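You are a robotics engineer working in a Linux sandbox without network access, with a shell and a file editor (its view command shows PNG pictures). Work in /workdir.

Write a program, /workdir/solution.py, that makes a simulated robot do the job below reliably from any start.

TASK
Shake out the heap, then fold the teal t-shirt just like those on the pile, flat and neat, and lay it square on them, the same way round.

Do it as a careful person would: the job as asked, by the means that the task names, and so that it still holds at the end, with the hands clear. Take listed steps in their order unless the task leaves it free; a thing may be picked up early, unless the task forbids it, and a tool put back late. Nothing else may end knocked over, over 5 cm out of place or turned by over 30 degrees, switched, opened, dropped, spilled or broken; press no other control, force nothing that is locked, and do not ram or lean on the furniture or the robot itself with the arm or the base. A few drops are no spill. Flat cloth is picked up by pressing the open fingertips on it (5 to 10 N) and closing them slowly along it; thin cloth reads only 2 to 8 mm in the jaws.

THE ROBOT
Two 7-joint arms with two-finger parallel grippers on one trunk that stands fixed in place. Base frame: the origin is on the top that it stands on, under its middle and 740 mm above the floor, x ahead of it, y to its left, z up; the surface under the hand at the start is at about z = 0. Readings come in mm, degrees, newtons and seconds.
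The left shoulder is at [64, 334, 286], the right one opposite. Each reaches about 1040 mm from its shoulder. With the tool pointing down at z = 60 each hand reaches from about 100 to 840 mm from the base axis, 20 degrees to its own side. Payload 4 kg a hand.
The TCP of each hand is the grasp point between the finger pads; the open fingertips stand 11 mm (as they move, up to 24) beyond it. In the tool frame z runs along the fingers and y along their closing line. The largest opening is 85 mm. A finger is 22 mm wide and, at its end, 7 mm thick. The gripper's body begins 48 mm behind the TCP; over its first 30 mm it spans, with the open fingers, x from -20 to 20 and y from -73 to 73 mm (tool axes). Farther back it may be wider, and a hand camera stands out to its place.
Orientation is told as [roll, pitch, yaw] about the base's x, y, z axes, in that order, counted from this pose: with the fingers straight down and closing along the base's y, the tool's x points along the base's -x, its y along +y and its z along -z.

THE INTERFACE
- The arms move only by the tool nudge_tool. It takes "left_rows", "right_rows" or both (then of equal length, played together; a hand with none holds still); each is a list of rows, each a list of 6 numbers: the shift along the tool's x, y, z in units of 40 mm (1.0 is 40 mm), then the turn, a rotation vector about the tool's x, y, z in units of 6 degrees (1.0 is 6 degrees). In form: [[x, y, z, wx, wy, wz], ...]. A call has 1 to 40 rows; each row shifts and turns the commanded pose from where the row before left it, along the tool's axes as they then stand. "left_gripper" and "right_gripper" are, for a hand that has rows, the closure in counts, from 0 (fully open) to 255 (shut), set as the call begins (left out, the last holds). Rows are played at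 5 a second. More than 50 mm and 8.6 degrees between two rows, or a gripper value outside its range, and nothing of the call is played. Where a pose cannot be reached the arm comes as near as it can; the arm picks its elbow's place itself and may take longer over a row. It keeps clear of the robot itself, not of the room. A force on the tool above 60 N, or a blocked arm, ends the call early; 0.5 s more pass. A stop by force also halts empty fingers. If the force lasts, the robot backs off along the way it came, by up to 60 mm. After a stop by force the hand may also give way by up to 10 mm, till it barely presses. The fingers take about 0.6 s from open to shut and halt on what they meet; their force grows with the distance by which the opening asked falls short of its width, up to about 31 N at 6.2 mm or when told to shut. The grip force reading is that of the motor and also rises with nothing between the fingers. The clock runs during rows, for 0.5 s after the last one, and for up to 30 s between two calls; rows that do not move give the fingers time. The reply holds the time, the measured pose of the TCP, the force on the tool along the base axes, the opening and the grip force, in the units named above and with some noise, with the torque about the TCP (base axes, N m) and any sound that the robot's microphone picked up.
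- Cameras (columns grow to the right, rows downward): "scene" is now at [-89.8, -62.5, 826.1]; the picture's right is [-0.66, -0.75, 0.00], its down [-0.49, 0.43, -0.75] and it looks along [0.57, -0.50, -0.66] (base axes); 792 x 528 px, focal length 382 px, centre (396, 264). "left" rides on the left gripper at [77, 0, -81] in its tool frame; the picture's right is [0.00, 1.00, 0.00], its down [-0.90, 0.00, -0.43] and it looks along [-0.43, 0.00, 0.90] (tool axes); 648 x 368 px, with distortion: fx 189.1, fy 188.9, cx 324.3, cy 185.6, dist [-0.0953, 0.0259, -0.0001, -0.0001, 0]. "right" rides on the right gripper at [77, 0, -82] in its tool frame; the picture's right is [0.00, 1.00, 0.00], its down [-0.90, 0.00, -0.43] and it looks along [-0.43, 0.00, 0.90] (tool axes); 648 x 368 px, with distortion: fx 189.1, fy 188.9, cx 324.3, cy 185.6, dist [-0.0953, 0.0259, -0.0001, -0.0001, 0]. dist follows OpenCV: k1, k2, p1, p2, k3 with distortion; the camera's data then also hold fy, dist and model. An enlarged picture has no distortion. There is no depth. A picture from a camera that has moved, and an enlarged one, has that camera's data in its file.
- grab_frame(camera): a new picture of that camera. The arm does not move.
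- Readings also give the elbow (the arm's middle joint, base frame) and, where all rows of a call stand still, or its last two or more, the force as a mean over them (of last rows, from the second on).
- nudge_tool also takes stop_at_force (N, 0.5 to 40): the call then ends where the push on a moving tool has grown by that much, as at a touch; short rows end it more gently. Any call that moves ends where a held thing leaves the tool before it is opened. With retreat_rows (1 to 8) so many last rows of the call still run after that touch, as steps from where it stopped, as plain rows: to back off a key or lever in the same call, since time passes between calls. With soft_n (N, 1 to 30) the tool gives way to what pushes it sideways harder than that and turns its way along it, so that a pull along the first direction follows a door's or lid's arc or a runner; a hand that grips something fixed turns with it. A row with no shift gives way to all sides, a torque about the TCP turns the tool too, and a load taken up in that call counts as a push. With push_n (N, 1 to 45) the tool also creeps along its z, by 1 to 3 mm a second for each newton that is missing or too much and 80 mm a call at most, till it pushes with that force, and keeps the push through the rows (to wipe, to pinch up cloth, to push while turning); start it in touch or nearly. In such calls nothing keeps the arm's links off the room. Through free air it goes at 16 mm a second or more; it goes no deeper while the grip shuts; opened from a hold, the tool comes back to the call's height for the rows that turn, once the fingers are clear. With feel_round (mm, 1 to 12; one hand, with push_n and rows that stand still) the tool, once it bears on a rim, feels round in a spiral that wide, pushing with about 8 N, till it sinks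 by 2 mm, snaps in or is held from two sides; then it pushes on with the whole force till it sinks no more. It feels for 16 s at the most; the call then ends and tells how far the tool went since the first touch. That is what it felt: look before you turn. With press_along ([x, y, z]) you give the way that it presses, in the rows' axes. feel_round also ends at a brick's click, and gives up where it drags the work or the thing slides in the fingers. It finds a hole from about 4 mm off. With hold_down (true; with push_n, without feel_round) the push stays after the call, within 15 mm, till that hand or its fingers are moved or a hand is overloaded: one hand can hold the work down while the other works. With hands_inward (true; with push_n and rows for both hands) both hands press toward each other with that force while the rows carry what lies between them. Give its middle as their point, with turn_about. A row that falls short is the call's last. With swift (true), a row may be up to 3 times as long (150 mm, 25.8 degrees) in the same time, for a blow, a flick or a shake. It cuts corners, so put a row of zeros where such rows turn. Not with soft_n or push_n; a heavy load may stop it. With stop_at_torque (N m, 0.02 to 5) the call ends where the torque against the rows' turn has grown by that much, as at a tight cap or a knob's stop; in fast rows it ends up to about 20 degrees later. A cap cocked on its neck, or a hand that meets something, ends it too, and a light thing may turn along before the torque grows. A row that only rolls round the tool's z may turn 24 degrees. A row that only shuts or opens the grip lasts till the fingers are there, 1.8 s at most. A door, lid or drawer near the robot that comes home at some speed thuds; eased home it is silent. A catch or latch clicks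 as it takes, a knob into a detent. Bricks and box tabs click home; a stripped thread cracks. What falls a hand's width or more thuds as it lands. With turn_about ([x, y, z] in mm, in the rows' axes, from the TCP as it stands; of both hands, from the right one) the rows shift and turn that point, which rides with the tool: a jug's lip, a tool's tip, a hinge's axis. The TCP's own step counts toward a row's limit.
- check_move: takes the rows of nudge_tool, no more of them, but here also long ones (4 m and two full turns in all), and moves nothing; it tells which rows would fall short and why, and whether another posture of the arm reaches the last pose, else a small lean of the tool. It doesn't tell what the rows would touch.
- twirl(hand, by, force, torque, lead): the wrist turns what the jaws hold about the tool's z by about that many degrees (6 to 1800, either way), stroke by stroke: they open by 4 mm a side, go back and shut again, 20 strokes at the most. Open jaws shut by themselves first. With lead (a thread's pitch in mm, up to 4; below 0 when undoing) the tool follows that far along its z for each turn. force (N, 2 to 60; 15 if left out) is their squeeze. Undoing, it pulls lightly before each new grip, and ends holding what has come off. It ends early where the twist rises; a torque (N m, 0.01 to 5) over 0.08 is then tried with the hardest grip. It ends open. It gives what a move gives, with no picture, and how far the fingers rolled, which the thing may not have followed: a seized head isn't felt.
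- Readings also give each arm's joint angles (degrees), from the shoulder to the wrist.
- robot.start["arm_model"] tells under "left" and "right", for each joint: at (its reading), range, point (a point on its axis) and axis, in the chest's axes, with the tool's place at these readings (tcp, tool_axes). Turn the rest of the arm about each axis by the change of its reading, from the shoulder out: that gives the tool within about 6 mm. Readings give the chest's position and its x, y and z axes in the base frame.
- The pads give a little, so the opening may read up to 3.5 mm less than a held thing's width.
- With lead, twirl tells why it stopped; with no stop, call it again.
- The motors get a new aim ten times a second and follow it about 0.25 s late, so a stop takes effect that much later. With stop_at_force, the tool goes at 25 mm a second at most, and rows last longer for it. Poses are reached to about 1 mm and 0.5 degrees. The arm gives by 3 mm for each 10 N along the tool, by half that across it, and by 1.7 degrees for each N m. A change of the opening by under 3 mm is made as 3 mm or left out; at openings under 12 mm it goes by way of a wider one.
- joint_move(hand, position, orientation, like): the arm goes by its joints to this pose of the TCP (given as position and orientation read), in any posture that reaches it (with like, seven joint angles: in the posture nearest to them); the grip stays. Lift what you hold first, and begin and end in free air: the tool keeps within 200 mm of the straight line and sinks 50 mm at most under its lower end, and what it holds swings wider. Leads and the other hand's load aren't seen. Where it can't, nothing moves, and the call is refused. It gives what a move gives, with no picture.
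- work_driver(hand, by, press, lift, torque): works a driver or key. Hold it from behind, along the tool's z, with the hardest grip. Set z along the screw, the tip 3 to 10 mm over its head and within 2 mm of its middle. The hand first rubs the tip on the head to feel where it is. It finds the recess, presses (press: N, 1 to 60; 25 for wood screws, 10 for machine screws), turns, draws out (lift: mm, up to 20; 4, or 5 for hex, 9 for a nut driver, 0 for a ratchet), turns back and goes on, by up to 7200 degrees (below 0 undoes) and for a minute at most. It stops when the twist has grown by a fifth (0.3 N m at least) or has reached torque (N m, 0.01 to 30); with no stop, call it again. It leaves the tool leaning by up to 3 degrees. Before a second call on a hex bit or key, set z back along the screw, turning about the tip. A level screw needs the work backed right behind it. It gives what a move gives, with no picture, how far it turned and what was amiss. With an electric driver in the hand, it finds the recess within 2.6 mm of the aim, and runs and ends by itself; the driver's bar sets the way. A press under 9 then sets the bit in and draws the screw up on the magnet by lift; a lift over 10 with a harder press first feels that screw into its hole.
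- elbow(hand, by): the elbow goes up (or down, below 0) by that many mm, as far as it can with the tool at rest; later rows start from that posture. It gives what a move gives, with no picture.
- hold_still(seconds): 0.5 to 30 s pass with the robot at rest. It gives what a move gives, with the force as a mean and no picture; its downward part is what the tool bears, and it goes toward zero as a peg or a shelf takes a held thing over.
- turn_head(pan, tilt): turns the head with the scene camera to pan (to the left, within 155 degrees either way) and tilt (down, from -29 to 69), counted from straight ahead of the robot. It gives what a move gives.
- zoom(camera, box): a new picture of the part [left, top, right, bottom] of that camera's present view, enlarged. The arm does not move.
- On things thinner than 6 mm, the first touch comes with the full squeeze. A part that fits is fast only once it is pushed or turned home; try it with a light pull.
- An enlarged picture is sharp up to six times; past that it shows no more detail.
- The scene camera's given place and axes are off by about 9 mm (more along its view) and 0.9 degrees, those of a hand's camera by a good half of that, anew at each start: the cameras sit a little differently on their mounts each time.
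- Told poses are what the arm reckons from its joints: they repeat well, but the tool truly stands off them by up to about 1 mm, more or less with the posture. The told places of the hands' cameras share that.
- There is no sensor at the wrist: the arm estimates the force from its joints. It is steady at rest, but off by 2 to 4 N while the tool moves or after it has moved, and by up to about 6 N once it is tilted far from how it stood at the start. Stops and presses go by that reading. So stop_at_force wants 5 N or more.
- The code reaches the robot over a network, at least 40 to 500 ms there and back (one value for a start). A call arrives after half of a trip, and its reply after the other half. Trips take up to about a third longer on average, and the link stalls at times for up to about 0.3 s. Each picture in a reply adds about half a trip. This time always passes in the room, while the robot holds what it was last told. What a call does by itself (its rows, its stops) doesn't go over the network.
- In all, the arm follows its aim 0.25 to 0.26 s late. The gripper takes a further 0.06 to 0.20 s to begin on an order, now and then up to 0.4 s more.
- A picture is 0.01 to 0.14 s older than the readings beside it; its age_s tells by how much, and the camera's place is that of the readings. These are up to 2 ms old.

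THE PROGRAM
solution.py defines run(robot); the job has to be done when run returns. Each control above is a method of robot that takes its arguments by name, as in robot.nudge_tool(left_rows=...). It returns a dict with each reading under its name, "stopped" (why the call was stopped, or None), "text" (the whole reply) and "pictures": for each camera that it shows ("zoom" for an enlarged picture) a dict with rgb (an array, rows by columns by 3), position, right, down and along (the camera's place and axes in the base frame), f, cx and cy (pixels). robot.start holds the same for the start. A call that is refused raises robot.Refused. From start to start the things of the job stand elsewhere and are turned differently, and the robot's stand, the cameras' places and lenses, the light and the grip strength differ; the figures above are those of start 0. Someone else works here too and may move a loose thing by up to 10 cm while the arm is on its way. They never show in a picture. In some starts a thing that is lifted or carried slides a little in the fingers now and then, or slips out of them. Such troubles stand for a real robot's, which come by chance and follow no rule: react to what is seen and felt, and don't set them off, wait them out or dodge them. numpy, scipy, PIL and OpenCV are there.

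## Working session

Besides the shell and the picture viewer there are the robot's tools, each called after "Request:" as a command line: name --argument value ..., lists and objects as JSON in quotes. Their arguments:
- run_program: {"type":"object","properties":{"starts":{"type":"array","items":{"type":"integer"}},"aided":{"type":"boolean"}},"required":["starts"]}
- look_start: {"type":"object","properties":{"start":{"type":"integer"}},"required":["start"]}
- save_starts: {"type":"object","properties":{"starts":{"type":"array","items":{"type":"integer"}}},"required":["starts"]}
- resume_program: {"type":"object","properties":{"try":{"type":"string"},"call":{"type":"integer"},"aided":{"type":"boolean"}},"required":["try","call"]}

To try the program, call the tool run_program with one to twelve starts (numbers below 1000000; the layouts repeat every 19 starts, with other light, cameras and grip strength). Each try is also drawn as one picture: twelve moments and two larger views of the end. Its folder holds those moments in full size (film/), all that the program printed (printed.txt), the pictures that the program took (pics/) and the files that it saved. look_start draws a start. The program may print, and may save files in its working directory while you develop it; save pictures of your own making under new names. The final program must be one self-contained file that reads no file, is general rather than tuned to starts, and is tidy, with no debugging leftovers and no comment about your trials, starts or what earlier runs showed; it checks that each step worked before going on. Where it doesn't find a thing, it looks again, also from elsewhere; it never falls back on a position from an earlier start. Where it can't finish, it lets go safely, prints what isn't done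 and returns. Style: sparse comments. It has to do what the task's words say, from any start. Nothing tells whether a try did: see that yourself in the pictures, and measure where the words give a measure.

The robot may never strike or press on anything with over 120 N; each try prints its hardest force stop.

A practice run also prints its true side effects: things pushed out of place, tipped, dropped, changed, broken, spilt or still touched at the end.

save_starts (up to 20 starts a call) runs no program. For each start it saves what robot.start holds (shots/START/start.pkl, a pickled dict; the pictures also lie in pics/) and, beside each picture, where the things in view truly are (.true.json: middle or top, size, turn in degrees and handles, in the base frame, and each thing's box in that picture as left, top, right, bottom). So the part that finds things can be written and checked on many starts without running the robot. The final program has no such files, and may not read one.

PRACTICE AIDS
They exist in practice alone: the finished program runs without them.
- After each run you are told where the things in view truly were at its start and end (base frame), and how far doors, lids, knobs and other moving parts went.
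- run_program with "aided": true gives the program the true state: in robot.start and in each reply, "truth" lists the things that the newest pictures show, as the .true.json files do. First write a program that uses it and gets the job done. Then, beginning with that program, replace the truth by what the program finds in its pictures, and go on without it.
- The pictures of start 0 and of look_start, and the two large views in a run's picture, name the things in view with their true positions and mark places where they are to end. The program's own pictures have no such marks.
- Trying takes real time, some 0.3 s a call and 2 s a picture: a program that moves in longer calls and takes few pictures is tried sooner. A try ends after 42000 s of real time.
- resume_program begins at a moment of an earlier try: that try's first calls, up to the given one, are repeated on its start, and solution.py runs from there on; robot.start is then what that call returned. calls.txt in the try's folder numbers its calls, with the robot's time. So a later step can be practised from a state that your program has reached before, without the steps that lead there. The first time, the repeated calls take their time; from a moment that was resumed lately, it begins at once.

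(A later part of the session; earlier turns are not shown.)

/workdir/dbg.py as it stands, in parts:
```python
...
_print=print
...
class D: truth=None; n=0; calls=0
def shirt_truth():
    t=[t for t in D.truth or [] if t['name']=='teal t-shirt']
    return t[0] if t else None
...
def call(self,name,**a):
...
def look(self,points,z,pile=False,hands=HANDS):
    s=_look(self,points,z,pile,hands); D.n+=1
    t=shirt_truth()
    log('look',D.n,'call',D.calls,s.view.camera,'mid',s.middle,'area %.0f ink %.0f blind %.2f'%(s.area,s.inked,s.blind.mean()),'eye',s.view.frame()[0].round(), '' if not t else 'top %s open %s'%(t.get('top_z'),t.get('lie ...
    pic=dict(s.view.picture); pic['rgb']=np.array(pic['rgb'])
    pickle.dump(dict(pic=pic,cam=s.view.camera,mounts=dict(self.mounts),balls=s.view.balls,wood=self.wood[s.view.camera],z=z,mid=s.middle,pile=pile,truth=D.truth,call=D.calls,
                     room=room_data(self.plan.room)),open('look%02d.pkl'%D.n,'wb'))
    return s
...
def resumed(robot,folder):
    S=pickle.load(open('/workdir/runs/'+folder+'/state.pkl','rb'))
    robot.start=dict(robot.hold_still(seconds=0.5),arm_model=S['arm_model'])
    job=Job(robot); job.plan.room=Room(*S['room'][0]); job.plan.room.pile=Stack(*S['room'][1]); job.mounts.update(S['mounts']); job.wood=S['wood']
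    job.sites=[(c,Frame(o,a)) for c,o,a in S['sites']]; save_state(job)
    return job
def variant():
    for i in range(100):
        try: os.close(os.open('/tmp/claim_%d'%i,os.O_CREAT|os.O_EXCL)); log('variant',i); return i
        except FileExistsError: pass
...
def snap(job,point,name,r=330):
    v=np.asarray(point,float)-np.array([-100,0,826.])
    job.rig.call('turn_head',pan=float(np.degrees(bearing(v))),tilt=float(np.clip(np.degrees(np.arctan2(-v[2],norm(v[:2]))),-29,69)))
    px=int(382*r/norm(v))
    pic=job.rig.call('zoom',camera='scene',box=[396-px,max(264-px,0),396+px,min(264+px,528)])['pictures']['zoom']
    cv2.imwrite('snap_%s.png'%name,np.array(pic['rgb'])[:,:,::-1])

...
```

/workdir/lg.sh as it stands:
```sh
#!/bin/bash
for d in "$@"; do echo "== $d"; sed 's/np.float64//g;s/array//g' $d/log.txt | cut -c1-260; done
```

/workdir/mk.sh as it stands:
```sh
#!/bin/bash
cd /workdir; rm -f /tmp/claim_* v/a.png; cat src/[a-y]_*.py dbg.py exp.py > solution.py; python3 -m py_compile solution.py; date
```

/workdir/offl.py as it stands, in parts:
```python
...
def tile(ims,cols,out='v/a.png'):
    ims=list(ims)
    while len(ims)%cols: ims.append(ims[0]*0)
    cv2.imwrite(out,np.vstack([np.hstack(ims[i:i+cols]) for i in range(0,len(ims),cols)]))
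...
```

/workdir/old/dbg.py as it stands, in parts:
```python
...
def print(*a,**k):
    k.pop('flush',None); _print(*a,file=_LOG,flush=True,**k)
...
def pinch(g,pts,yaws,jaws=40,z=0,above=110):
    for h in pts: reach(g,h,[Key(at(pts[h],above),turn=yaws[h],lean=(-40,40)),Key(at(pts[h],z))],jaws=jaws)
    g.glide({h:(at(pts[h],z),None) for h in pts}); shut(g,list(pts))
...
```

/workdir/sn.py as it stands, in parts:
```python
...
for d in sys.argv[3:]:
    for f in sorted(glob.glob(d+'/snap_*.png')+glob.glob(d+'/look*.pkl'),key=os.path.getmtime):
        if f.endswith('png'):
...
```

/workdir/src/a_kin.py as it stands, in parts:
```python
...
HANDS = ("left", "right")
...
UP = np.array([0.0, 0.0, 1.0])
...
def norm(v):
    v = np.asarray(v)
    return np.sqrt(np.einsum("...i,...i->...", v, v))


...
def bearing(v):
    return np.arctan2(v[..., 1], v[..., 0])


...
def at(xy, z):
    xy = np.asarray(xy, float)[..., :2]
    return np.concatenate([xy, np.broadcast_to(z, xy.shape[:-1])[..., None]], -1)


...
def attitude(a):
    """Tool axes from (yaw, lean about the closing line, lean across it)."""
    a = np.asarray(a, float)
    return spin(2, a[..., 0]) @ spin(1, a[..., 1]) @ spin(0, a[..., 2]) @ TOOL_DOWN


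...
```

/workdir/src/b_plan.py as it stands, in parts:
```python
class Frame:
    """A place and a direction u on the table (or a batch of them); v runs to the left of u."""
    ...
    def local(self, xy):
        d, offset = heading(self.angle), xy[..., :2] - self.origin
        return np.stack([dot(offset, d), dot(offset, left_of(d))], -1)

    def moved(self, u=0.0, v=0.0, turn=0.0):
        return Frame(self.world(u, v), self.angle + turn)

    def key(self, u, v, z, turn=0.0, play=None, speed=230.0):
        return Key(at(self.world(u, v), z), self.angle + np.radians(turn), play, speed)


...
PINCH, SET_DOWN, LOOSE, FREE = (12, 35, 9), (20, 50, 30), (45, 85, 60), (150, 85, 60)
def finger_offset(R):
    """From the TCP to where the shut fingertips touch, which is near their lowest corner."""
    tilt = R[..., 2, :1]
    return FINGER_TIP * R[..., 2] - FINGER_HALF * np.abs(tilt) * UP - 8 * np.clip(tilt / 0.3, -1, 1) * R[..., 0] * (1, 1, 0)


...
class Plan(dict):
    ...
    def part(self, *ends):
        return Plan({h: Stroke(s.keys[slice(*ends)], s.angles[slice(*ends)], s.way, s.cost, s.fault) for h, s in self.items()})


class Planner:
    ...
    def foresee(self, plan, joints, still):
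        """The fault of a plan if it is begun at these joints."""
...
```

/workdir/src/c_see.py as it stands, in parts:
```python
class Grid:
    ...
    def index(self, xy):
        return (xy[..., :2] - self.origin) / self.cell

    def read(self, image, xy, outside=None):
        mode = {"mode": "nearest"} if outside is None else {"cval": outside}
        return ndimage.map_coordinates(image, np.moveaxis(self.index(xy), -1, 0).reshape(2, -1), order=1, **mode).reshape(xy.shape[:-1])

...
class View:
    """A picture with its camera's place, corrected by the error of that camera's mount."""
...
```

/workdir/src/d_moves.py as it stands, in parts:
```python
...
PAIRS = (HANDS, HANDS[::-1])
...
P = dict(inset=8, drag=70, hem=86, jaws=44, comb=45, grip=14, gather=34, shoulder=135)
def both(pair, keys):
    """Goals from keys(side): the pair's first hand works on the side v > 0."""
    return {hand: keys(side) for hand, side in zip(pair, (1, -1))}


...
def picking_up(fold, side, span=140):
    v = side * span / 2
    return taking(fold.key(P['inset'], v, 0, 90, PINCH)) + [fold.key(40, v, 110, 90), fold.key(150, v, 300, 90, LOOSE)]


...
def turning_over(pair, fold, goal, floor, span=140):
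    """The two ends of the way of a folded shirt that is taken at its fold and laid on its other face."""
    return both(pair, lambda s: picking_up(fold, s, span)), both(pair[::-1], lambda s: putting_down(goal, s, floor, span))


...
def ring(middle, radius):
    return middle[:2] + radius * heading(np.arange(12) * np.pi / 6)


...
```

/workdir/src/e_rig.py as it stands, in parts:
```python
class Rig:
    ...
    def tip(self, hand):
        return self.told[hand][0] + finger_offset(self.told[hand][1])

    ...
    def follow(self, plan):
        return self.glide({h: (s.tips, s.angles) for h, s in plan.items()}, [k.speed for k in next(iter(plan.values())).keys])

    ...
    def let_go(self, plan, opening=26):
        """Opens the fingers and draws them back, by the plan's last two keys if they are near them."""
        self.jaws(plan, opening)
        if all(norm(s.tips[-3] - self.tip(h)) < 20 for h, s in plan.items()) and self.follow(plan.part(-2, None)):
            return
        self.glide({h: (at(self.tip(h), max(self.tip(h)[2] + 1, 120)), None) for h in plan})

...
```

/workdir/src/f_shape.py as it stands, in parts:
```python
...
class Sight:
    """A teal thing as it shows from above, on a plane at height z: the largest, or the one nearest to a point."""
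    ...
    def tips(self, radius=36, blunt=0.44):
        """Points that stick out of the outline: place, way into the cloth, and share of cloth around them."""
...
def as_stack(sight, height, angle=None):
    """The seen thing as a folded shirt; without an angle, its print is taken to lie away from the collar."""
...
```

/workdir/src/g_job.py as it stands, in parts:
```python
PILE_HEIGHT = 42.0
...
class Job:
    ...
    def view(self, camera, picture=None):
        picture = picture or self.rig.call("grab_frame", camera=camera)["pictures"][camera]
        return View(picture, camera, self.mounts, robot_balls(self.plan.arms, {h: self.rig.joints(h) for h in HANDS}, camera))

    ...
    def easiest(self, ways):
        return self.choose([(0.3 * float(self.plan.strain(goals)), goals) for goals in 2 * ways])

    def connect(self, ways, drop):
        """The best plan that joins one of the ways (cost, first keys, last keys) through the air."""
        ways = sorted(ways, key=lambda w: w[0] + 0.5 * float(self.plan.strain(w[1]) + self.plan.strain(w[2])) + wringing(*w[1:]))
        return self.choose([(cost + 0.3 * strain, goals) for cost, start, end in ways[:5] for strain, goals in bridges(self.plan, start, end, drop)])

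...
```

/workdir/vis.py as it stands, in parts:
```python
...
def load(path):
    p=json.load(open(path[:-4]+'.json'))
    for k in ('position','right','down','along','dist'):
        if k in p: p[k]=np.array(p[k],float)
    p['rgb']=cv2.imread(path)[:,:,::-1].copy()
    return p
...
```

View /workdir/v/a.png

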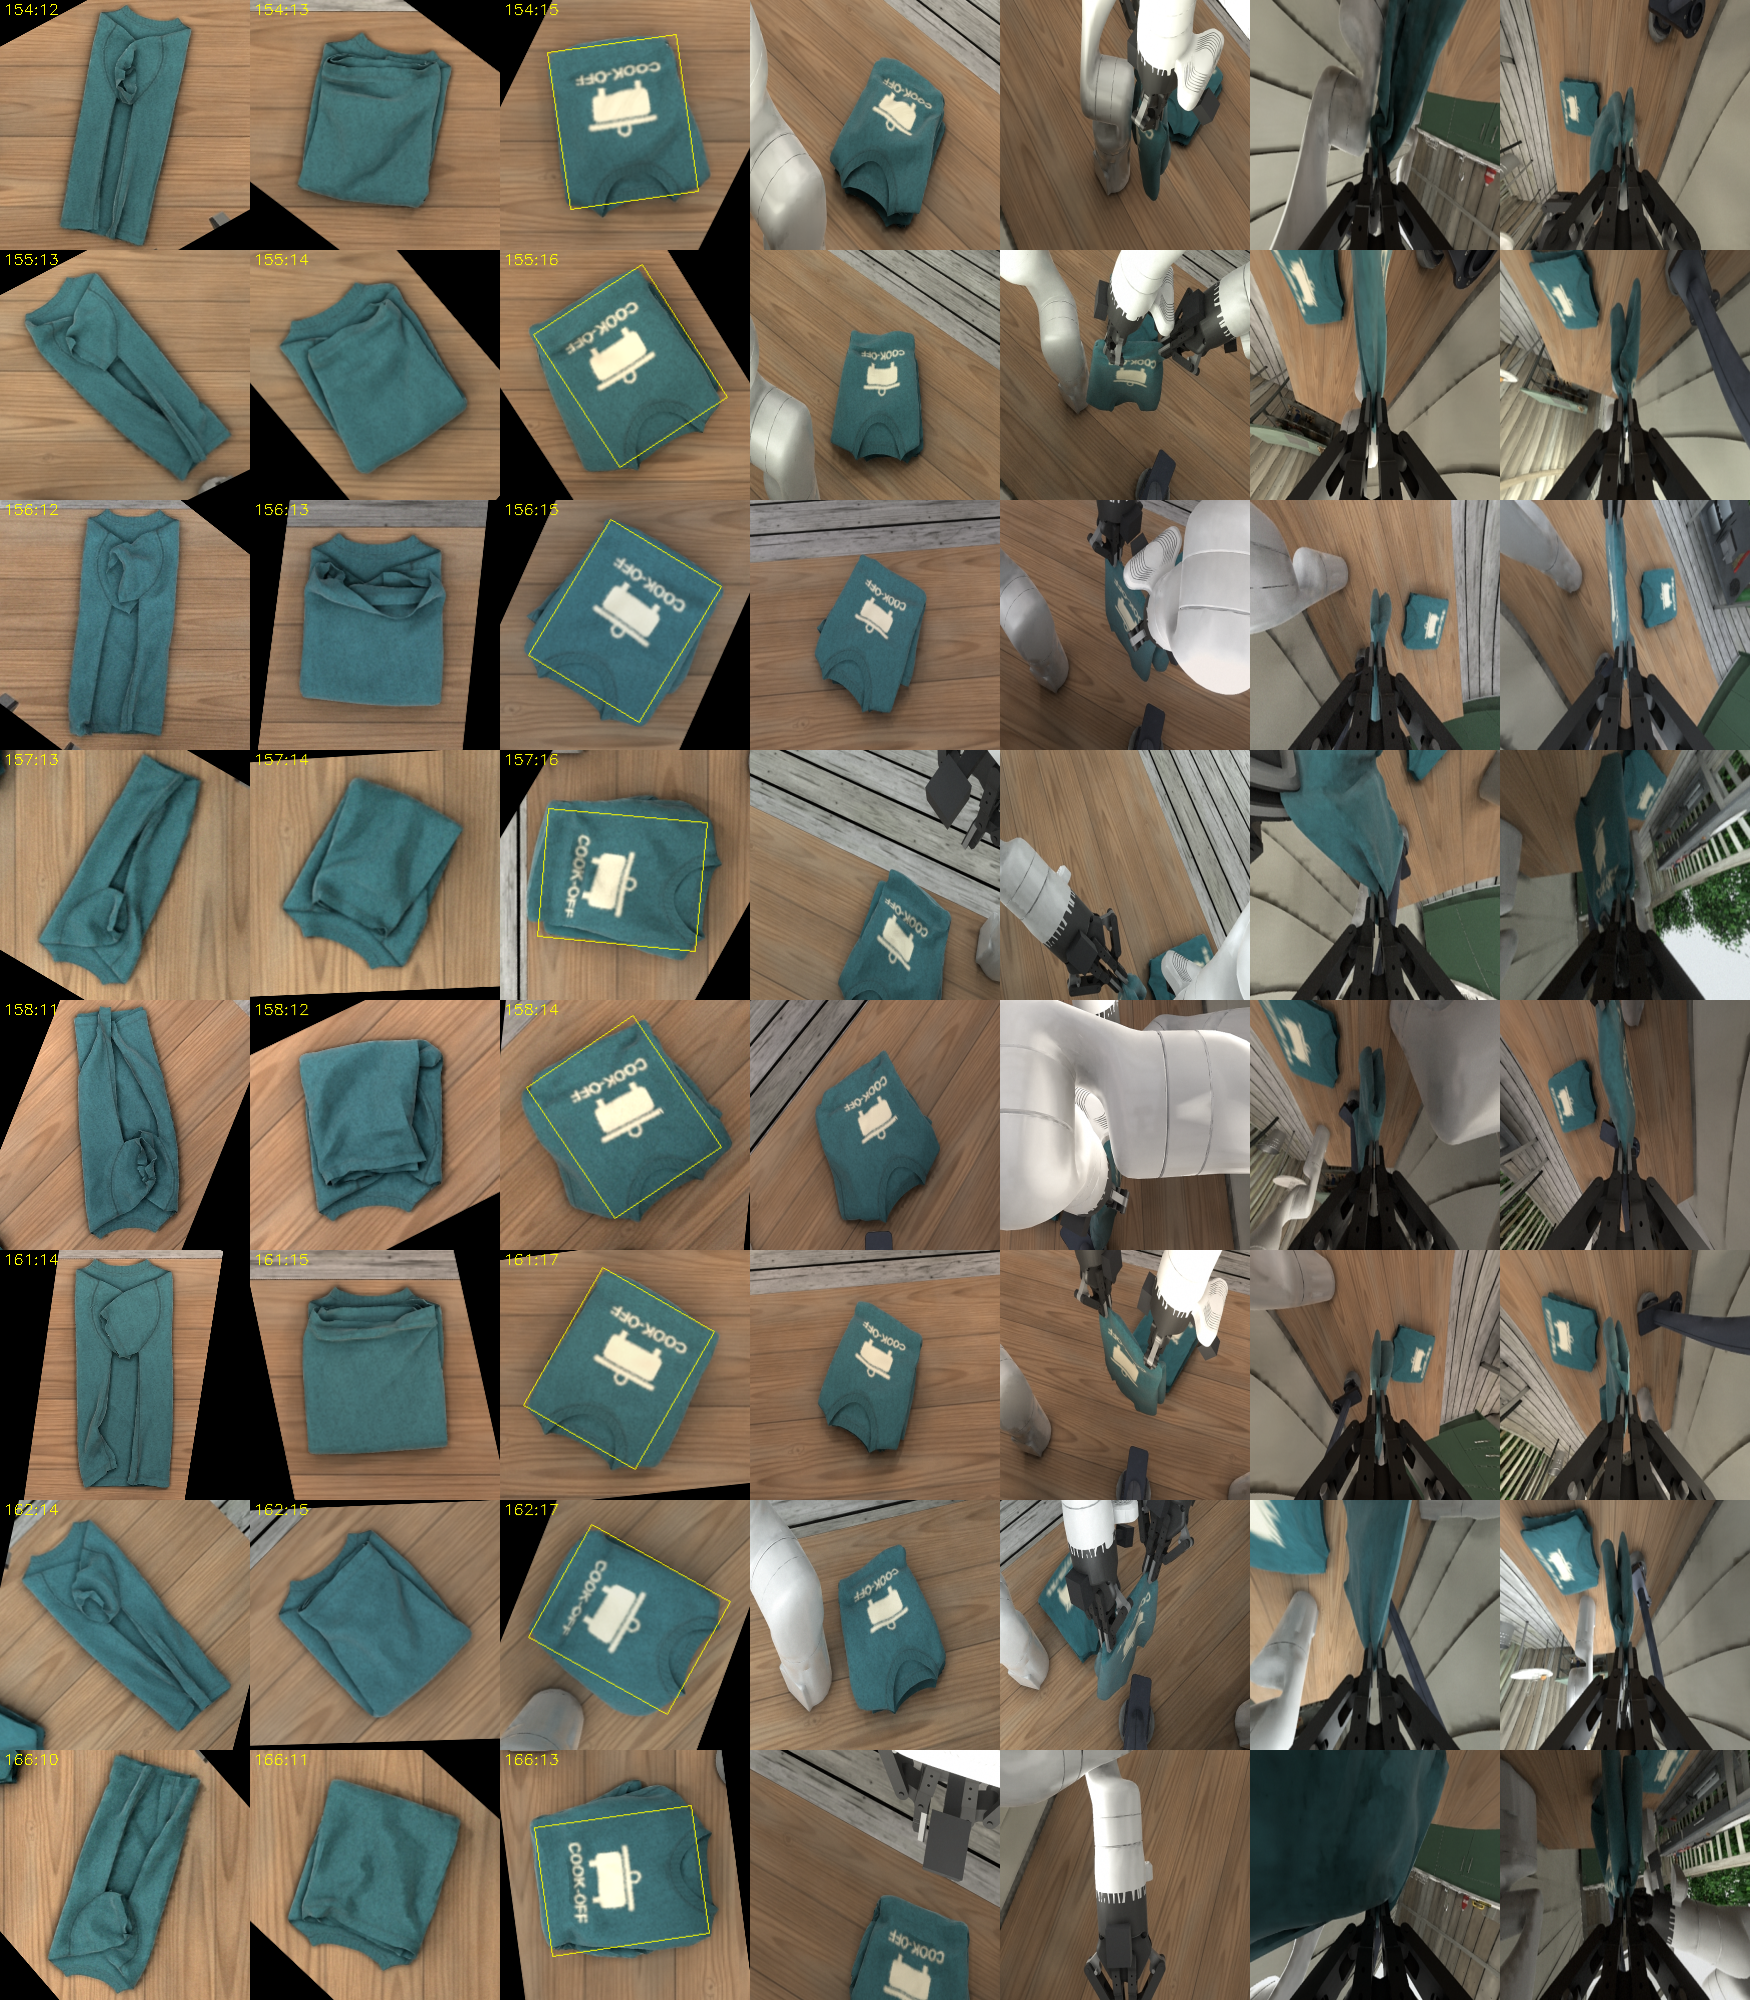

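```bash
cd /workdir && for d in runs/031_start{154,155,156,157,158,161,162,166}; do echo $d $(grep -A3 -E "^ *[0-9]+ hang " $d/log.txt | head -4 | tr -d '\n' | sed 's/  */ /g' | cut -c1-140); python3 - $d <<'E'
import sys,pickle,glob,numpy as np
fs=sorted(glob.glob(sys.argv[1]+'/look*.pkl'))
o=[]
for f in (fs[-4],fs[-3],fs[-1]):
    t=[t for t in pickle.load(open(f,'rb'))['truth'] if t['name']=='teal t-shirt'][0]; c=np.array(t['own_corners']); o.append((round(np.linalg.norm(c[0]-c[1])),c[:2,2].tolist()))
print('    hem corner gap strip/packet/end',o)
E
done; ./lg.sh runs/031_start154 | grep -A14 put_on_pile | cut -c1-330; ./lg.sh runs/031_start164 | tail -32 | head -18 | cut -c1-200
```

```text
runs/031_start154 2304 hang [[132.1 75.4] [ 66.2 38.5] [154. 52. ] [ 79.8 55.8]]
    hem corner gap strip/packet/end [(35, [23.0, 12.0]), (26, [6.0, 7.0]), (84, [47.0, 52.0])]
runs/031_start155 2580 hang [[ 138.7 -8.8] [ 134.8 -106.5] [ 150. -48.3] [ 138.4 -58.7]]
    hem corner gap strip/packet/end [(35, [26.0, 9.0]), (32, [4.0, 25.0]), (105, [48.0, 34.0])]
runs/031_start156 2220 hang [[136.9 77.6] [125.5 -88.5] [156.6 18.2] [137.3 -19.3]]
    hem corner gap strip/packet/end [(72, [19.0, 21.0]), (73, [16.0, 25.0]), (197, [45.0, 47.0])]
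runs/031_start157 2646 hang [[ 86.1 132.6] [ 78. -6.7] [ 89.9 27.5] [ 87.2 56.4]]
    hem corner gap strip/packet/end [(23, [29.0, 15.0]), (22, [8.0, 15.0]), (142, [5.0, 48.0])]
runs/031_start158 2044 hang [[132.4 68.4] [135. -29.8] [134.7 -46.5] [152.3 -11.3]]
    hem corner gap strip/packet/end [(34, [30.0, 13.0]), (14, [11.0, 19.0]), (137, [49.0, 54.0])]
runs/031_start161 2542 hang [[ 63.4 82.2] [ 76.2 -64.9] [ 77. 40.4] [ 87.2 -21.8]]
    hem corner gap strip/packet/end [(51, [15.0, 20.0]), (55, [4.0, 8.0]), (181, [28.0, 53.0])]
runs/031_start162 2719 hang [[ 85.8 28.7] [ 86.2 -59.5] [101.6 -9.5] [ 84.8 -51.1]]
    hem corner gap strip/packet/end [(22, [22.0, 9.0]), (30, [6.0, 11.0]), (97, [51.0, 53.0])]
runs/031_start166 2123 hang [[ 77.9 140.6] [ 57.6 -63.6] [ 79.2 27.2] [ 60. 54.3]]
    hem corner gap strip/packet/end [(46, [15.0, 11.0]), (49, [4.0, 8.0]), (239, [2.0, 53.0])]
 2063 > put_on_pile
 2066 look 14 call 172 left mid [342.8 342.3] area 36120 ink 5732 blind 0.00 eye [360. 334. 539.] top 43.0 open 0.26
 2069  perform at call 172 t 430 cost 1.0 l [344.  29.   0.]>[415. 417.  58.] a[175. -14.  -3.] r [321. -95.   0.]>[434. 292.  58.] a[-3. -9.  2.]
 2165   jaws 0 [45.2, 46.0] > [7.6, 6.8] Fz [7.1, 9.5] [9.4, 13.7]
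 2247   short 178 [('left', ([ 58., -49.,   8.])), ('right', ([ 35., -28.,   4.]))] [('left', [146.5, 329.0, 316.6], [-42.7, 24.6, -10.4, 119.1, -9.4, 106.3, -28.7], [0.5, 0.6, -3.8], 'free 6'), ('right', [122.4, 213.1, 319.8], [83.9, 33.5, -1.0, 57.9, 2.5, 88
 2262   short 179 [('left', ([ 58., -49.,   8.])), ('right', ([ 17., -15.,   1.]))] [('left', [146.4, 329.0, 316.6], [-42.7, 24.6, -10.4, 119.1, -9.4, 106.3, -28.6], [0.4, 0.8, -3.8], 'free 6'), ('right', [104.9, 226.6, 317.4], [85.7, 35.3, -1.2, 55.1, 2.6, 89
 2275   short 180 [('left', ([ 58., -49.,   8.])), ('right', ([ 8., -8.,  1.]))] [('left', [146.4, 329.0, 316.6], [-42.7, 24.7, -10.4, 119.1, -9.4, 106.3, -28.7], [0.4, 0.7, -3.8], 'free 6'), ('right', [95.8, 233.6, 316.8], [86.7, 36.4, -1.3, 53.3, 2.8, 90.2, 
 2304 hang [[132.1  75.4]
 [ 66.2  38.5]
 [154.   52. ]
 [ 79.8  55.8]]
 2410   jaws 26 [6.8, 5.6] > [25.6, 26.4] Fz [0.6, -0.9] [-1.2, -3.0]
 2422  done False call 187 t 464
 2422 < put_on_pile False 359s
 2428 look 15 call 191 left mid [337.1 341. ] area 39684 ink 5084 blind 0.00 eye [336. 353. 551.] top 81.0 open 0.28
 2428 end 228.49618852757584 181.01265233815076 5.28455794330566 8.05322564248857 [3.2 0.9] 4.251982475495587
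 2428 [{'name': 'teal t-shirt', 'centre': [347.0, 339.0, 58.0], 'corners': [[451.0, 278.0, 48.0], [430.0, 440.0, 55.0], [225.0, 415.0, 43.0], [266.0, 220.0, 52.0]], 'top_z': 81.0, 'own_corners': [[265.0, 260.0, 47.0], [294.0, 339.0, 52.0], [324.0, 301.0, 70.0]
 2194   jaws 26 [3.2] > [26.0] Fz [1.7] [0.2]
 2209  done True call 163 t 409
 2213 look 12 call 166 left mid [348.9 339.3] area 113300 ink 0 blind 0.05 eye [332. 368. 587.] top 22.0 open 0.77
 2213 > turn_in 1 [[12. 97. 69.]] 10
 2213  perform at call 166 t 413 cost 0.3 l [149. 471.   0.]>[149. 444.  10.] a[182. -27.   6.]
 2282   jaws 0 [34.0] > [7.6] Fz [5.9] [5.4]
 2305   jaws 26 [7.2] > [26.4] Fz [0.0] [-0.3]
 2320  done True call 175 t 434
 2330 look 13 call 181 left mid [346.  337.4] area 111316 ink 0 blind 0.05 eye [347. 379. 608.] top 32.0 open 0.76
 2330 side 1 line [70.  91.5] got [86.7 90.3]
 2330 > turn_in -1 [[ 12. 141.   8.]
 [316. 224.  -2.]] 20
 2330  perform at call 181 t 441 cost 0.9 l [147. 235.   0.]>[144. 368.  20.] a[ -1. -33.  -6.] r [453. 159.   0.]>[448. 384.  20.] a[-0. -3.  0.]
 2369   jaws 0 [34.4, 33.6] > [2.5, 3.2] Fz [5.8, 3.1] [3.0, 3.0]
 2418   jaws 26 [2.5, 2.9] > [26.4, 26.0] Fz [1.0, 0.3] [-0.1, -0.2]
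 2430  done True call 191 t 468
 2435 look 14 call 195 left mid [339.8 381.6] area 70444 ink 0 blind 0.06 eye [350. 372. 549.] top 29.0 open 0.48
 2435 side -1 line [61.7 92.1] got [72.  82.6]
```

```bash
cd /workdir && for s in 161 162 166 156 155; do echo $s $(grep -A2 "> put_on_pile" runs/031_start$s/log.txt | tail -2 | cut -c1-150); done; grep sites runs/031_start161/log.txt | sed 's/np.float64//g;s/array//g'
cat >> dbg.py <<'E'

def old_look(job,folder,k):
    L=pickle.load(open('/workdir/runs/%s/look%02d.pkl'%(folder,k),'rb'))
    s=Sight(View(L['pic'],L['cam'],L['mounts'],L['balls']),L['wood'],job.plan.room,L['mid'],L['z'],L['mid'] if L['pile'] else None)
    s.truth=[t for t in L['truth'] if t['name']=='teal t-shirt']
    return s
def at_packet(robot,folder,k):
    job=resumed(robot,folder); job.plan.room.pile=as_stack(old_look(job,folder,k+1),PILE_HEIGHT); job.find_pile=lambda:None
    job.sight=s=old_look(job,folder,k); t=s.truth[0]
    return job,as_stack(s,35,bearing(np.array(t['neck'])-t['centre']))
def hang_report(job,name,pic=True):
    rig=job.rig; a,b=rig.tip('left'),rig.tip('right'); mid=(a+b)/2
    snap(job,mid-min(110,mid[2]-40)*UP,name,190); t=shirt_truth()
    if not t: return
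    F=Frame(mid[:2],bearing(a-b)-np.pi/2); o=np.array(t['own_corners']+[t['neck']])
    _print(name,'z%.0f'%mid[2],'hem,sleeves,neck (u v dz)',np.c_[F.local(o),o[:,2]-mid[2]].round().astype(int).tolist(),'gap %.0f'%norm(o[0]-o[1]),'open',[rig.now[h+'_opening'] for h in HANDS])
E
cat > exp.py <<'E'
@guarded
def run(robot):
    job,packet=at_packet(robot,'031_start161',15); rig=job.rig
    span=packet.width-46
    keys=lambda s:picking_up(packet.fold,s,span)[:3]+[packet.fold.key(110,s*span/2,200,90),packet.fold.key(150,s*span/2,300,90,PINCH)]
    plan=job.easiest([both(p,keys) for p in PAIRS])
    _print([np.degrees(s.angles[[1,-1]]).round().tolist() for s in plan.values()])
    rig.pinch(plan,44); hang_report(job,'0')
    for k in (2,3,4):
        rig.follow(plan.part(k,k+1)); hang_report(job,str(k))
    rig.call('hold_still',seconds=3); hang_report(job,'5')
    for h in HANDS: cv2.imwrite('snap_hang_%s.png'%h,np.array(rig.call('zoom',camera=h,box=[224,0,424,260])['pictures']['zoom']['rgb'])[:,:,::-1])
E
./mk.sh
```

```text
161 2412 look 16 call 203 right mid [370.1 -39.3] area 36092 ink 5784 blind 0.00 eye [355. -23. 556.] top 38.0 open 0.28 2413 perform at call 203 t 523 cost 0.2 l [352. 418. 0.]>[477. -20. 58.] a[182. 1. -1.] r [354. 278. 0.]>[ 407. -141. 58.] a[ -0. -15. -1
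162 2597 look 16 call 197 left mid [217.6 219.2] area 36068 ink 5424 blind 0.00 eye [226. 202. 527.] top 45.0 open 0.26 2598 perform at call 197 t 512 cost 0.7 l [397. -24. 0.]>[202. 323. 58.] a[ 1. 4. -2.] r [ 485. -120. 0.]>[315. 260. 58.] a[ -0. -18. 0.]
166 1852 look 12 call 173 left mid [-180.8 191.3] area 36244 ink 5876 blind 0.00 eye [-190. 219. 557.] top 42.0 open 0.28 1855 perform at call 173 t 483 cost 1.3 r [-443. -190. 0.]>[-260. 266. 58.] a[174. -4. 0.] l [-399. -61. 0.]>[-126. 286. 58.] a[182.
156 2044 look 14 call 163 right mid [396.7 -27.8] area 36192 ink 5640 blind 0.00 eye [402. -33. 598.] top 52.0 open 0.28 2045 perform at call 163 t 395 cost 0.2 l [350. 438. 0.]>[507. -14. 58.] a[180. -6. 0.] r [345. 299. 0.]>[ 435. -132. 58.] a[183. 18. -1
155 2455 look 15 call 184 left mid [347.6 291.9] area 35984 ink 5884 blind 0.00 eye [358. 292. 526.] top 43.0 open 0.27 2455 perform at call 184 t 487 cost 0.4 l [268. -43. 0.]>[385. 392. 58.] a[-7. 22. -0.] r [ 335. -150. 0.]>[454. 286. 58.] a[ 6. -3. 3.]
  111 sites [((6.2), ([352., 351.]), (0.0)), ((7.4), ([ 340., -410.]), (-13.0)), ((7.6), ([353., 362.]), (-179.0)), ((8.0), ([ 357., -401.]), (180.0)), ((8.6), ([335., 453.]), (11.0))]
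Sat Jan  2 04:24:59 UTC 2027
```

Request:
resume_program --try "031_start161" --call 203 --aided true

```text
start 161: the program ran to its end; ended at 561 s after 24 calls; force stops 0; side effects: team tee is still touched; picture: runs/032_start161/film.png
truly, at the start (base frame, mm): teal t-shirt middle [211.0, -502.0, 32.0], its own corners (two of the hem, then the upper outer ends) [[286.0, -530.0, 1.0], [216.0, -507.0, 1.0], [209.0, -391.0, 1.0], [229.0, -594.0, 1.0]], the middle of its top edge [145.0, -445.0, 5.0], 21% lying open; folded teal t-shirt middle [366.0, -37.0, 31.0], turned 60.0 degrees; folded teal t-shirt middle [358.0, -40.0, 10.0], turned 58.0 degrees
truly, at the end (base frame, mm): teal t-shirt middle [500.0, 351.0, 214.0], its own corners (two of the hem, then the upper outer ends) [[516.0, 295.0, 117.0], [501.0, 411.0, 123.0], [507.0, 314.0, 178.0], [502.0, 382.0, 172.0]], the middle of its top edge [484.0, 356.0, 87.0], 9% lying open; folded teal t-shirt middle [366.0, -37.0, 31.0], turned 60.0 degrees
[[[271.0, 0.0, 0.0], [271.0, -3.0, 0.0]], [[91.0, -11.0, -0.0], [89.0, -24.0, -3.0]]]
0 z1 hem,sleeves,neck (u v dz) [[178, -23, 4], [177, 43, 10], [90, -34, 11], [106, 39, 15], [196, 4, 1]] gap 66 open [6.4, 4.8]
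2 z110 hem,sleeves,neck (u v dz) [[125, -20, -106], [123, 42, -101], [42, -33, -89], [56, 37, -88], [144, 6, -108]] gap 62 open [6.4, 4.8]
3 z200 hem,sleeves,neck (u v dz) [[25, -54, -184], [13, 62, -177], [11, -36, -118], [8, 36, -128], [20, 7, -198]] gap 117 open [6.4, 4.8]
4 z300 hem,sleeves,neck (u v dz) [[18, -57, -183], [6, 60, -177], [9, -37, -123], [5, 31, -128], [-15, 6, -213]] gap 118 open [6.4, 4.8]
5 z300 hem,sleeves,neck (u v dz) [[20, -56, -183], [7, 60, -177], [11, -37, -122], [7, 31, -128], [-11, 6, -213]] gap 117 open [6.4, 4.8]
```

```bash
cd /workdir && cat > sp.py <<'E'
from offl import *
import sys
S=int(sys.argv[2]); ims=[]
for d in sys.argv[3:]:
    for f in sorted(glob.glob(d+'/snap_*.png')):
        im=cv2.imread(f); k=S/max(im.shape[:2]); im=cv2.resize(im,None,fx=k,fy=k,interpolation=cv2.INTER_AREA)
        o=np.zeros((S,S,3),'u1'); o[:im.shape[0],:im.shape[1]]=np.clip(im[:S,:S]*1.4,0,255); cv2.putText(o,d[5:8]+' '+f.split('snap_')[1][:-4],(3,14),0,0.5,(0,255,255),1); ims.append(o)
tile(ims,int(sys.argv[1]))
E
python3 sp.py 4 400 runs/032_start161
```

```text
(no output)
```

View /workdir/v/a.png

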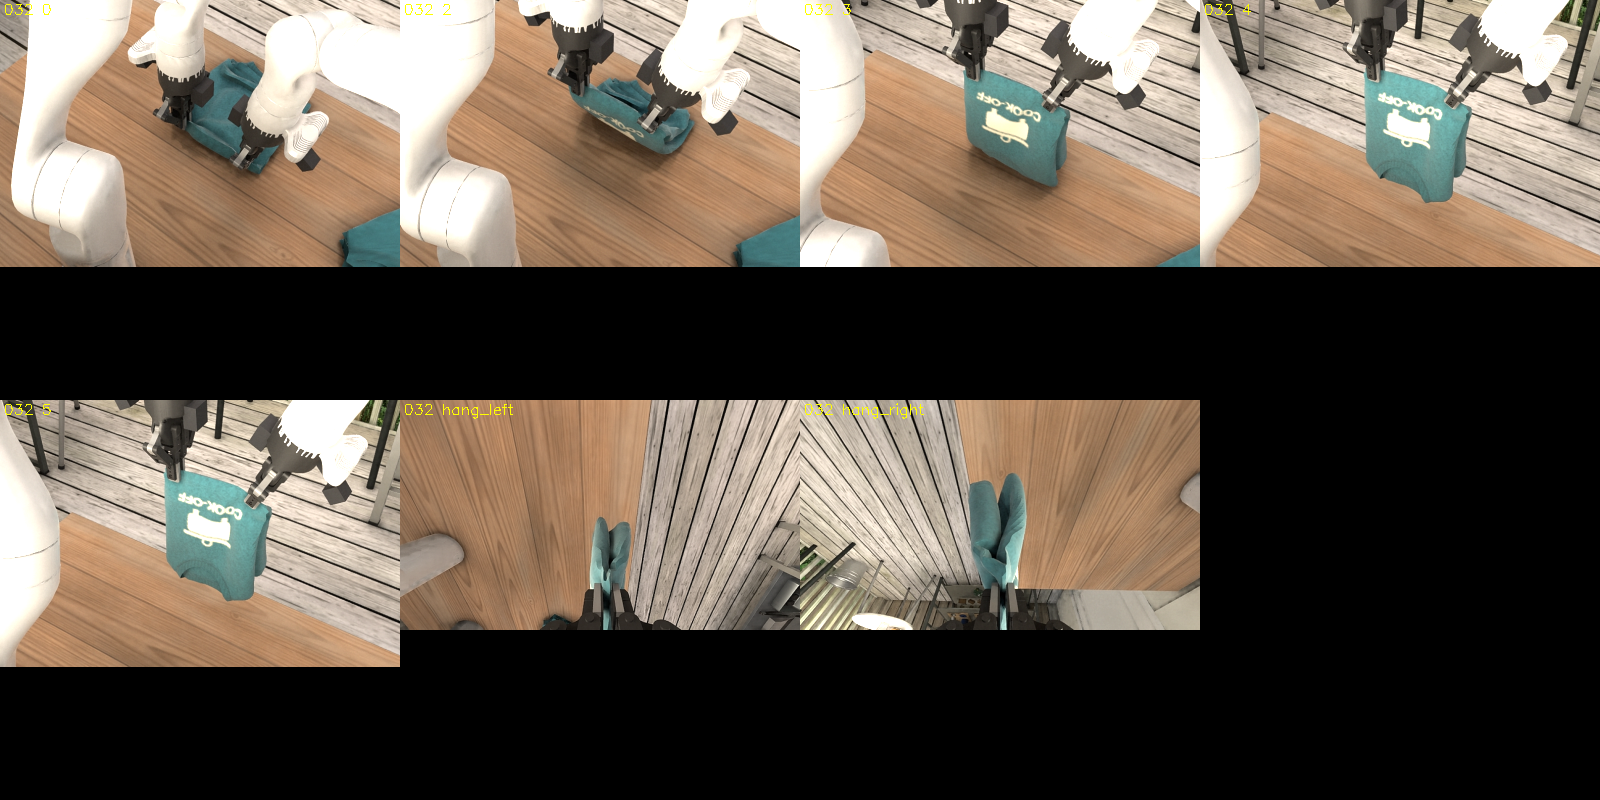

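```bash
cd /workdir && cat > exp.py <<'E'
def end_report(job):
    p=job.plan.room.pile
    s=job.look(ring(p.middle,150),58,True); t=shirt_truth()
    T=max([t for t in D.truth if 'folded' in t['name']],key=lambda t:t['centre'][2],default=None)
    F=Frame(T['centre'][:2],np.radians(T['yaw']+90)) if T else Frame(p.middle,p.angle); o=np.array(t['own_corners']+[t['neck']])
    _print('END corners',F.local(np.array(t['corners'])).round().astype(int).tolist(),'hem,sleeves,neck',np.c_[F.local(o),o[:,2]].round().astype(int).tolist(),'gap %.0f'%norm(o[0]-o[1]),'top',t['top_z'])
    cv2.imwrite('snap_top.png',np.array(s.view.picture['rgb'])[:,:,::-1])
    snap(job,at(p.middle,50),'zend',170)
@guarded
def run(robot):
    V=variant()
    job,packet=at_packet(robot,'031_start161',15); rig=job.rig
    span=(80,108,165)[V]
    pile=job.plan.room.pile
    goal=pile.fold.moved((pile.length - packet.length) / 2 + 18)
    plan=job.connect([(0, *turning_over(pair, packet.fold, goal, pile.height, span)) for pair in PAIRS] * 2, 230)
    _print('span',span,[np.degrees(s.angles[:,1]).round().astype(int).tolist() for s in plan.values()])
    rig.pinch(plan,44); rig.follow(plan.part(2,4)); hang_report(job,'1')
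    rig.follow(plan.part(4,-5)); hang_report(job,'2')
    rig.follow(plan.part(-5,-4)); hang_report(job,'3')
    rig.follow(plan.part(-4,-2)); rig.let_go(plan); end_report(job)
E
./mk.sh
```

```text
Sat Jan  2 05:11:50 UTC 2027
```

Request:
resume_program --try "031_start161" --call 203 --aided true

```text
start 161: the program ran to its end; ended at 573 s after 26 calls; force stops 0; side effects: none; picture: runs/033_start161/film.png
truly, at the start (base frame, mm): teal t-shirt middle [211.0, -502.0, 32.0], its own corners (two of the hem, then the upper outer ends) [[286.0, -530.0, 1.0], [216.0, -507.0, 1.0], [209.0, -391.0, 1.0], [229.0, -594.0, 1.0]], the middle of its top edge [145.0, -445.0, 5.0], 21% lying open; folded teal t-shirt middle [366.0, -37.0, 31.0], turned 60.0 degrees; folded teal t-shirt middle [358.0, -40.0, 10.0], turned 58.0 degrees
truly, at the end (base frame, mm): teal t-shirt middle [370.0, -53.0, 55.0], its own corners (two of the hem, then the upper outer ends) [[250.0, -95.0, 38.0], [342.0, 45.0, 48.0], [314.0, -73.0, 61.0], [350.0, 4.0, 55.0]], the middle of its top edge [260.0, 5.0, 42.0], 30% lying open; folded teal t-shirt middle [366.0, -37.0, 31.0], turned 60.0 degrees; folded teal t-shirt middle [358.0, -40.0, 10.0], turned 58.0 degrees
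span 80 [[-4, -4, -3, -2, -3, -5, -8, -11, -11, -12, -12, -12, -12], [-21, -21, -24, -26, -22, -19, -19, -20, -16, -12, -7, -7, -7]]
1 z300 hem,sleeves,neck (u v dz) [[23, -65, -185], [5, 64, -186], [16, -39, -112], [12, 39, -118], [2, 0, -211]] gap 131 open [6.4, 5.8]
2 z292 hem,sleeves,neck (u v dz) [[20, -70, -190], [23, 43, -184], [-2, -45, -124], [30, 30, -115], [-6, -8, -212]] gap 113 open [6.1, 5.1]
3 z162 hem,sleeves,neck (u v dz) [[-27, -88, -144], [-33, 65, -107], [-47, -50, -103], [-31, 33, -111], [-58, -8, -160]] gap 158 open [6.1, 5.1]
END corners [[-96, -87], [117, -63], [87, 111], [-112, 91]] hem,sleeves,neck [[71, 108, 38], [62, -59, 48], [27, 57, 61], [34, -28, 55], [113, 17, 42]] gap 168 top 76.0
```

Request:
resume_program --try "031_start161" --call 203 --aided true

```text
start 161: the program ran to its end; ended at 574 s after 26 calls; force stops 0; side effects: none; picture: runs/034_start161/film.png
truly, at the start (base frame, mm): teal t-shirt middle [211.0, -502.0, 32.0], its own corners (two of the hem, then the upper outer ends) [[286.0, -530.0, 1.0], [216.0, -507.0, 1.0], [209.0, -391.0, 1.0], [229.0, -594.0, 1.0]], the middle of its top edge [145.0, -445.0, 5.0], 21% lying open; folded teal t-shirt middle [366.0, -37.0, 31.0], turned 60.0 degrees; folded teal t-shirt middle [358.0, -40.0, 10.0], turned 58.0 degrees
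truly, at the end (base frame, mm): teal t-shirt middle [369.0, -50.0, 53.0], its own corners (two of the hem, then the upper outer ends) [[251.0, -72.0, 46.0], [330.0, 38.0, 52.0], [320.0, -74.0, 57.0], [345.0, 2.0, 47.0]], the middle of its top edge [263.0, 13.0, 43.0], 30% lying open; folded teal t-shirt middle [366.0, -37.0, 31.0], turned 60.0 degrees; folded teal t-shirt middle [358.0, -40.0, 10.0], turned 58.0 degrees
span 108 [[-3, -3, -4, -5, -5, -5, -5, -5, -8, -10, -13, -13, -13], [-18, -18, -20, -23, -19, -15, -14, -13, -12, -12, -12, -12, -12]]
1 z300 hem,sleeves,neck (u v dz) [[20, -63, -185], [11, 46, -180], [9, -42, -107], [11, 36, -123], [1, -2, -211]] gap 110 open [6.4, 5.1]
2 z292 hem,sleeves,neck (u v dz) [[23, -73, -188], [9, 45, -180], [0, -49, -114], [13, 30, -130], [-11, -4, -212]] gap 119 open [6.4, 5.1]
3 z162 hem,sleeves,neck (u v dz) [[-35, -75, -139], [-48, 42, -119], [-27, -52, -102], [-20, 22, -107], [-62, -3, -160]] gap 120 open [6.4, 5.1]
END corners [[-100, -84], [110, -82], [95, 108], [-102, 92]] hem,sleeves,neck [[82, 88, 46], [69, -47, 52], [21, 55, 57], [38, -23, 47], [114, 8, 43]] gap 136 top 80.0
```

Request:
resume_program --try "031_start161" --call 203 --aided true

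```text
start 161: the program ran to its end; ended at 576 s after 28 calls; force stops 0; side effects: none; picture: runs/035_start161/film.png
truly, at the start (base frame, mm): teal t-shirt middle [211.0, -502.0, 32.0], its own corners (two of the hem, then the upper outer ends) [[286.0, -530.0, 1.0], [216.0, -507.0, 1.0], [209.0, -391.0, 1.0], [229.0, -594.0, 1.0]], the middle of its top edge [145.0, -445.0, 5.0], 21% lying open; folded teal t-shirt middle [366.0, -37.0, 31.0], turned 60.0 degrees; folded teal t-shirt middle [358.0, -40.0, 10.0], turned 58.0 degrees
truly, at the end (base frame, mm): teal t-shirt middle [371.0, -39.0, 53.0], its own corners (two of the hem, then the upper outer ends) [[246.0, -68.0, 45.0], [351.0, 84.0, 45.0], [317.0, -35.0, 54.0], [340.0, 6.0, 46.0]], the middle of its top edge [274.0, 24.0, 43.0], 31% lying open; folded teal t-shirt middle [366.0, -37.0, 31.0], turned 60.0 degrees; folded teal t-shirt middle [358.0, -40.0, 10.0], turned 58.0 degrees
span 165 [[-1, -1, 5, 11, 7, 3, 1, -1, -1, -1, -1, -1, -1], [3, 3, 13, 23, 18, 14, 8, 2, 1, 1, 0, 0, 0]]
1 z300 hem,sleeves,neck (u v dz) [[9, -50, -186], [21, 103, -180], [9, -7, -142], [14, 39, -123], [-11, 11, -206]] gap 153 open [5.8, 5.8]
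2 z292 hem,sleeves,neck (u v dz) [[11, -78, -194], [19, 79, -183], [-4, -24, -137], [5, 23, -141], [-12, 6, -212]] gap 158 open [5.8, 5.1]
3 z162 hem,sleeves,neck (u v dz) [[-43, -82, -158], [-38, 79, -141], [-54, -19, -116], [-44, 25, -109], [-60, 8, -161]] gap 162 open [5.8, 5.1]
END corners [[-103, -87], [92, -114], [96, 102], [-102, 95]] hem,sleeves,neck [[88, 87, 45], [73, -97, 45], [43, 23, 54], [44, -24, 46], [110, -7, 43]] gap 185 top 75.0
```

```bash
cd /workdir && python3 sp.py 5 340 runs/03[345]_start161
```

```text
(no output)
```

View /workdir/v/a.png

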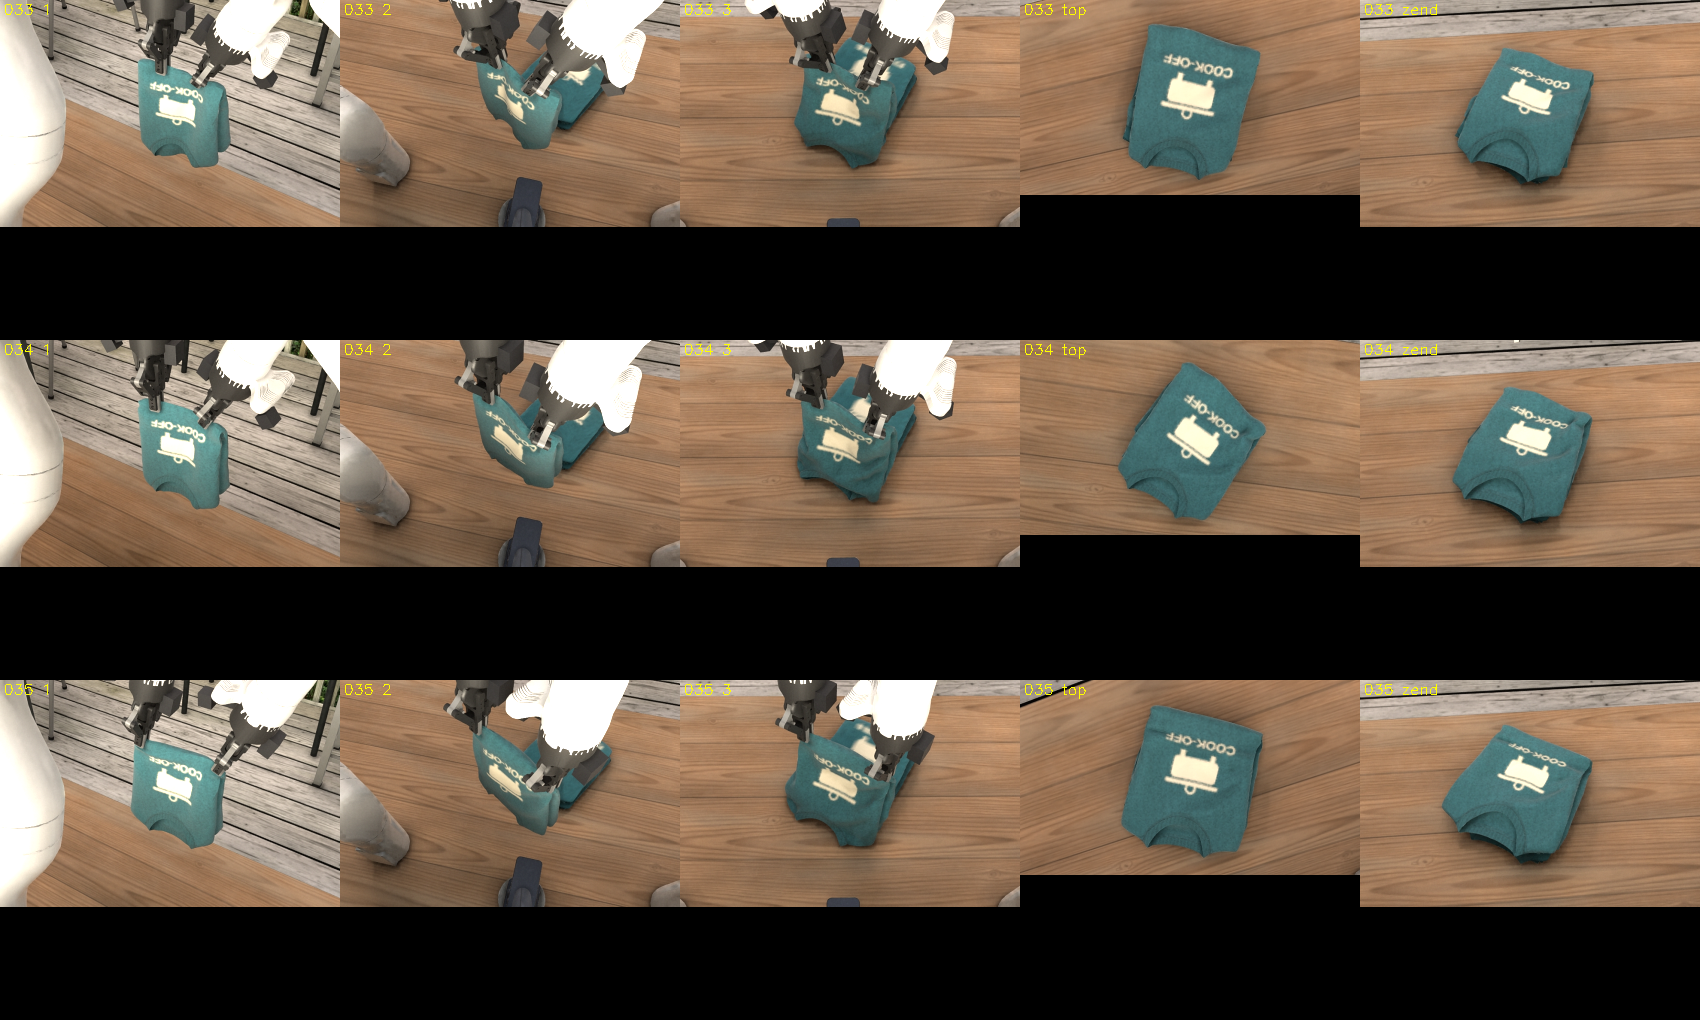

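```bash
cd /workdir && grep -c "solve_on" runs/03[01]_*/log.txt | tr '\n' ' ' | sed 's/runs.//g;s/.log.txt//g'; python3 - <<'E'
s=open('/workdir/exp.py').read()
s=s[:s.index('@guarded')]+'''@guarded
def run(robot):
    V=variant()
    job,packet=at_packet(robot,'031_start161',15); rig=job.rig
    span,tau,P['drag']=((115,14,70),(125,28,35))[V]
    pile=job.plan.room.pile
    goal=pile.fold.moved((pile.length - packet.length) / 2 + 14)
    plan=job.connect([(0, *turning_over(pair, packet.fold, goal, pile.height, span)) for pair in PAIRS] * 2, 230)
    for h,s in plan.items():
        side=np.sign(packet.fold.local(s.tips[1])[1]); sign=np.sign(np.cos(s.angles[1,0]-s.keys[1].yaw))
        s.angles[:,1]=sign*side*np.radians(8); s.angles[3:,1]+=sign*side*np.radians(tau)
        R=attitude(s.angles[0]); s.way[0]=job.plan.arms[h].follow(s.way[0],np.tile(s.tips[0]-finger_offset(R),(5,1)),np.tile(R,(5,1,1)))[0][-1]
    _print('span',span,[np.degrees(s.angles[:,1]).round().astype(int).tolist() for s in plan.values()],job.plan.foresee(plan,{h:s.way[0] for h,s in plan.items()},None))
    rig.pinch(plan,44); rig.follow(plan.part(2,-5)); hang_report(job,'2')
    rig.follow(plan.part(-5,-4)); hang_report(job,'3')
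    rig.follow(plan.part(-4,-2)); rig.let_go(plan); end_report(job)
'''
open('/workdir/exp.py','w').write(s)
E
./mk.sh
```

```text
030_start0:6 030_start1:0 030_start10:0 030_start12:0 030_start14:4 030_start15:0 030_start18:0 030_start2:0 030_start3:0 030_start4:0 030_start5:4 030_start7:2 031_start152:0 031_start153:0 031_start154:0 031_start155:0 031_start156:1 031_start157:1 031_start158:1 031_start159:0 031_start161:0 031_start162:0 031_start164:1 031_start166:0 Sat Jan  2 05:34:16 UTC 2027
```

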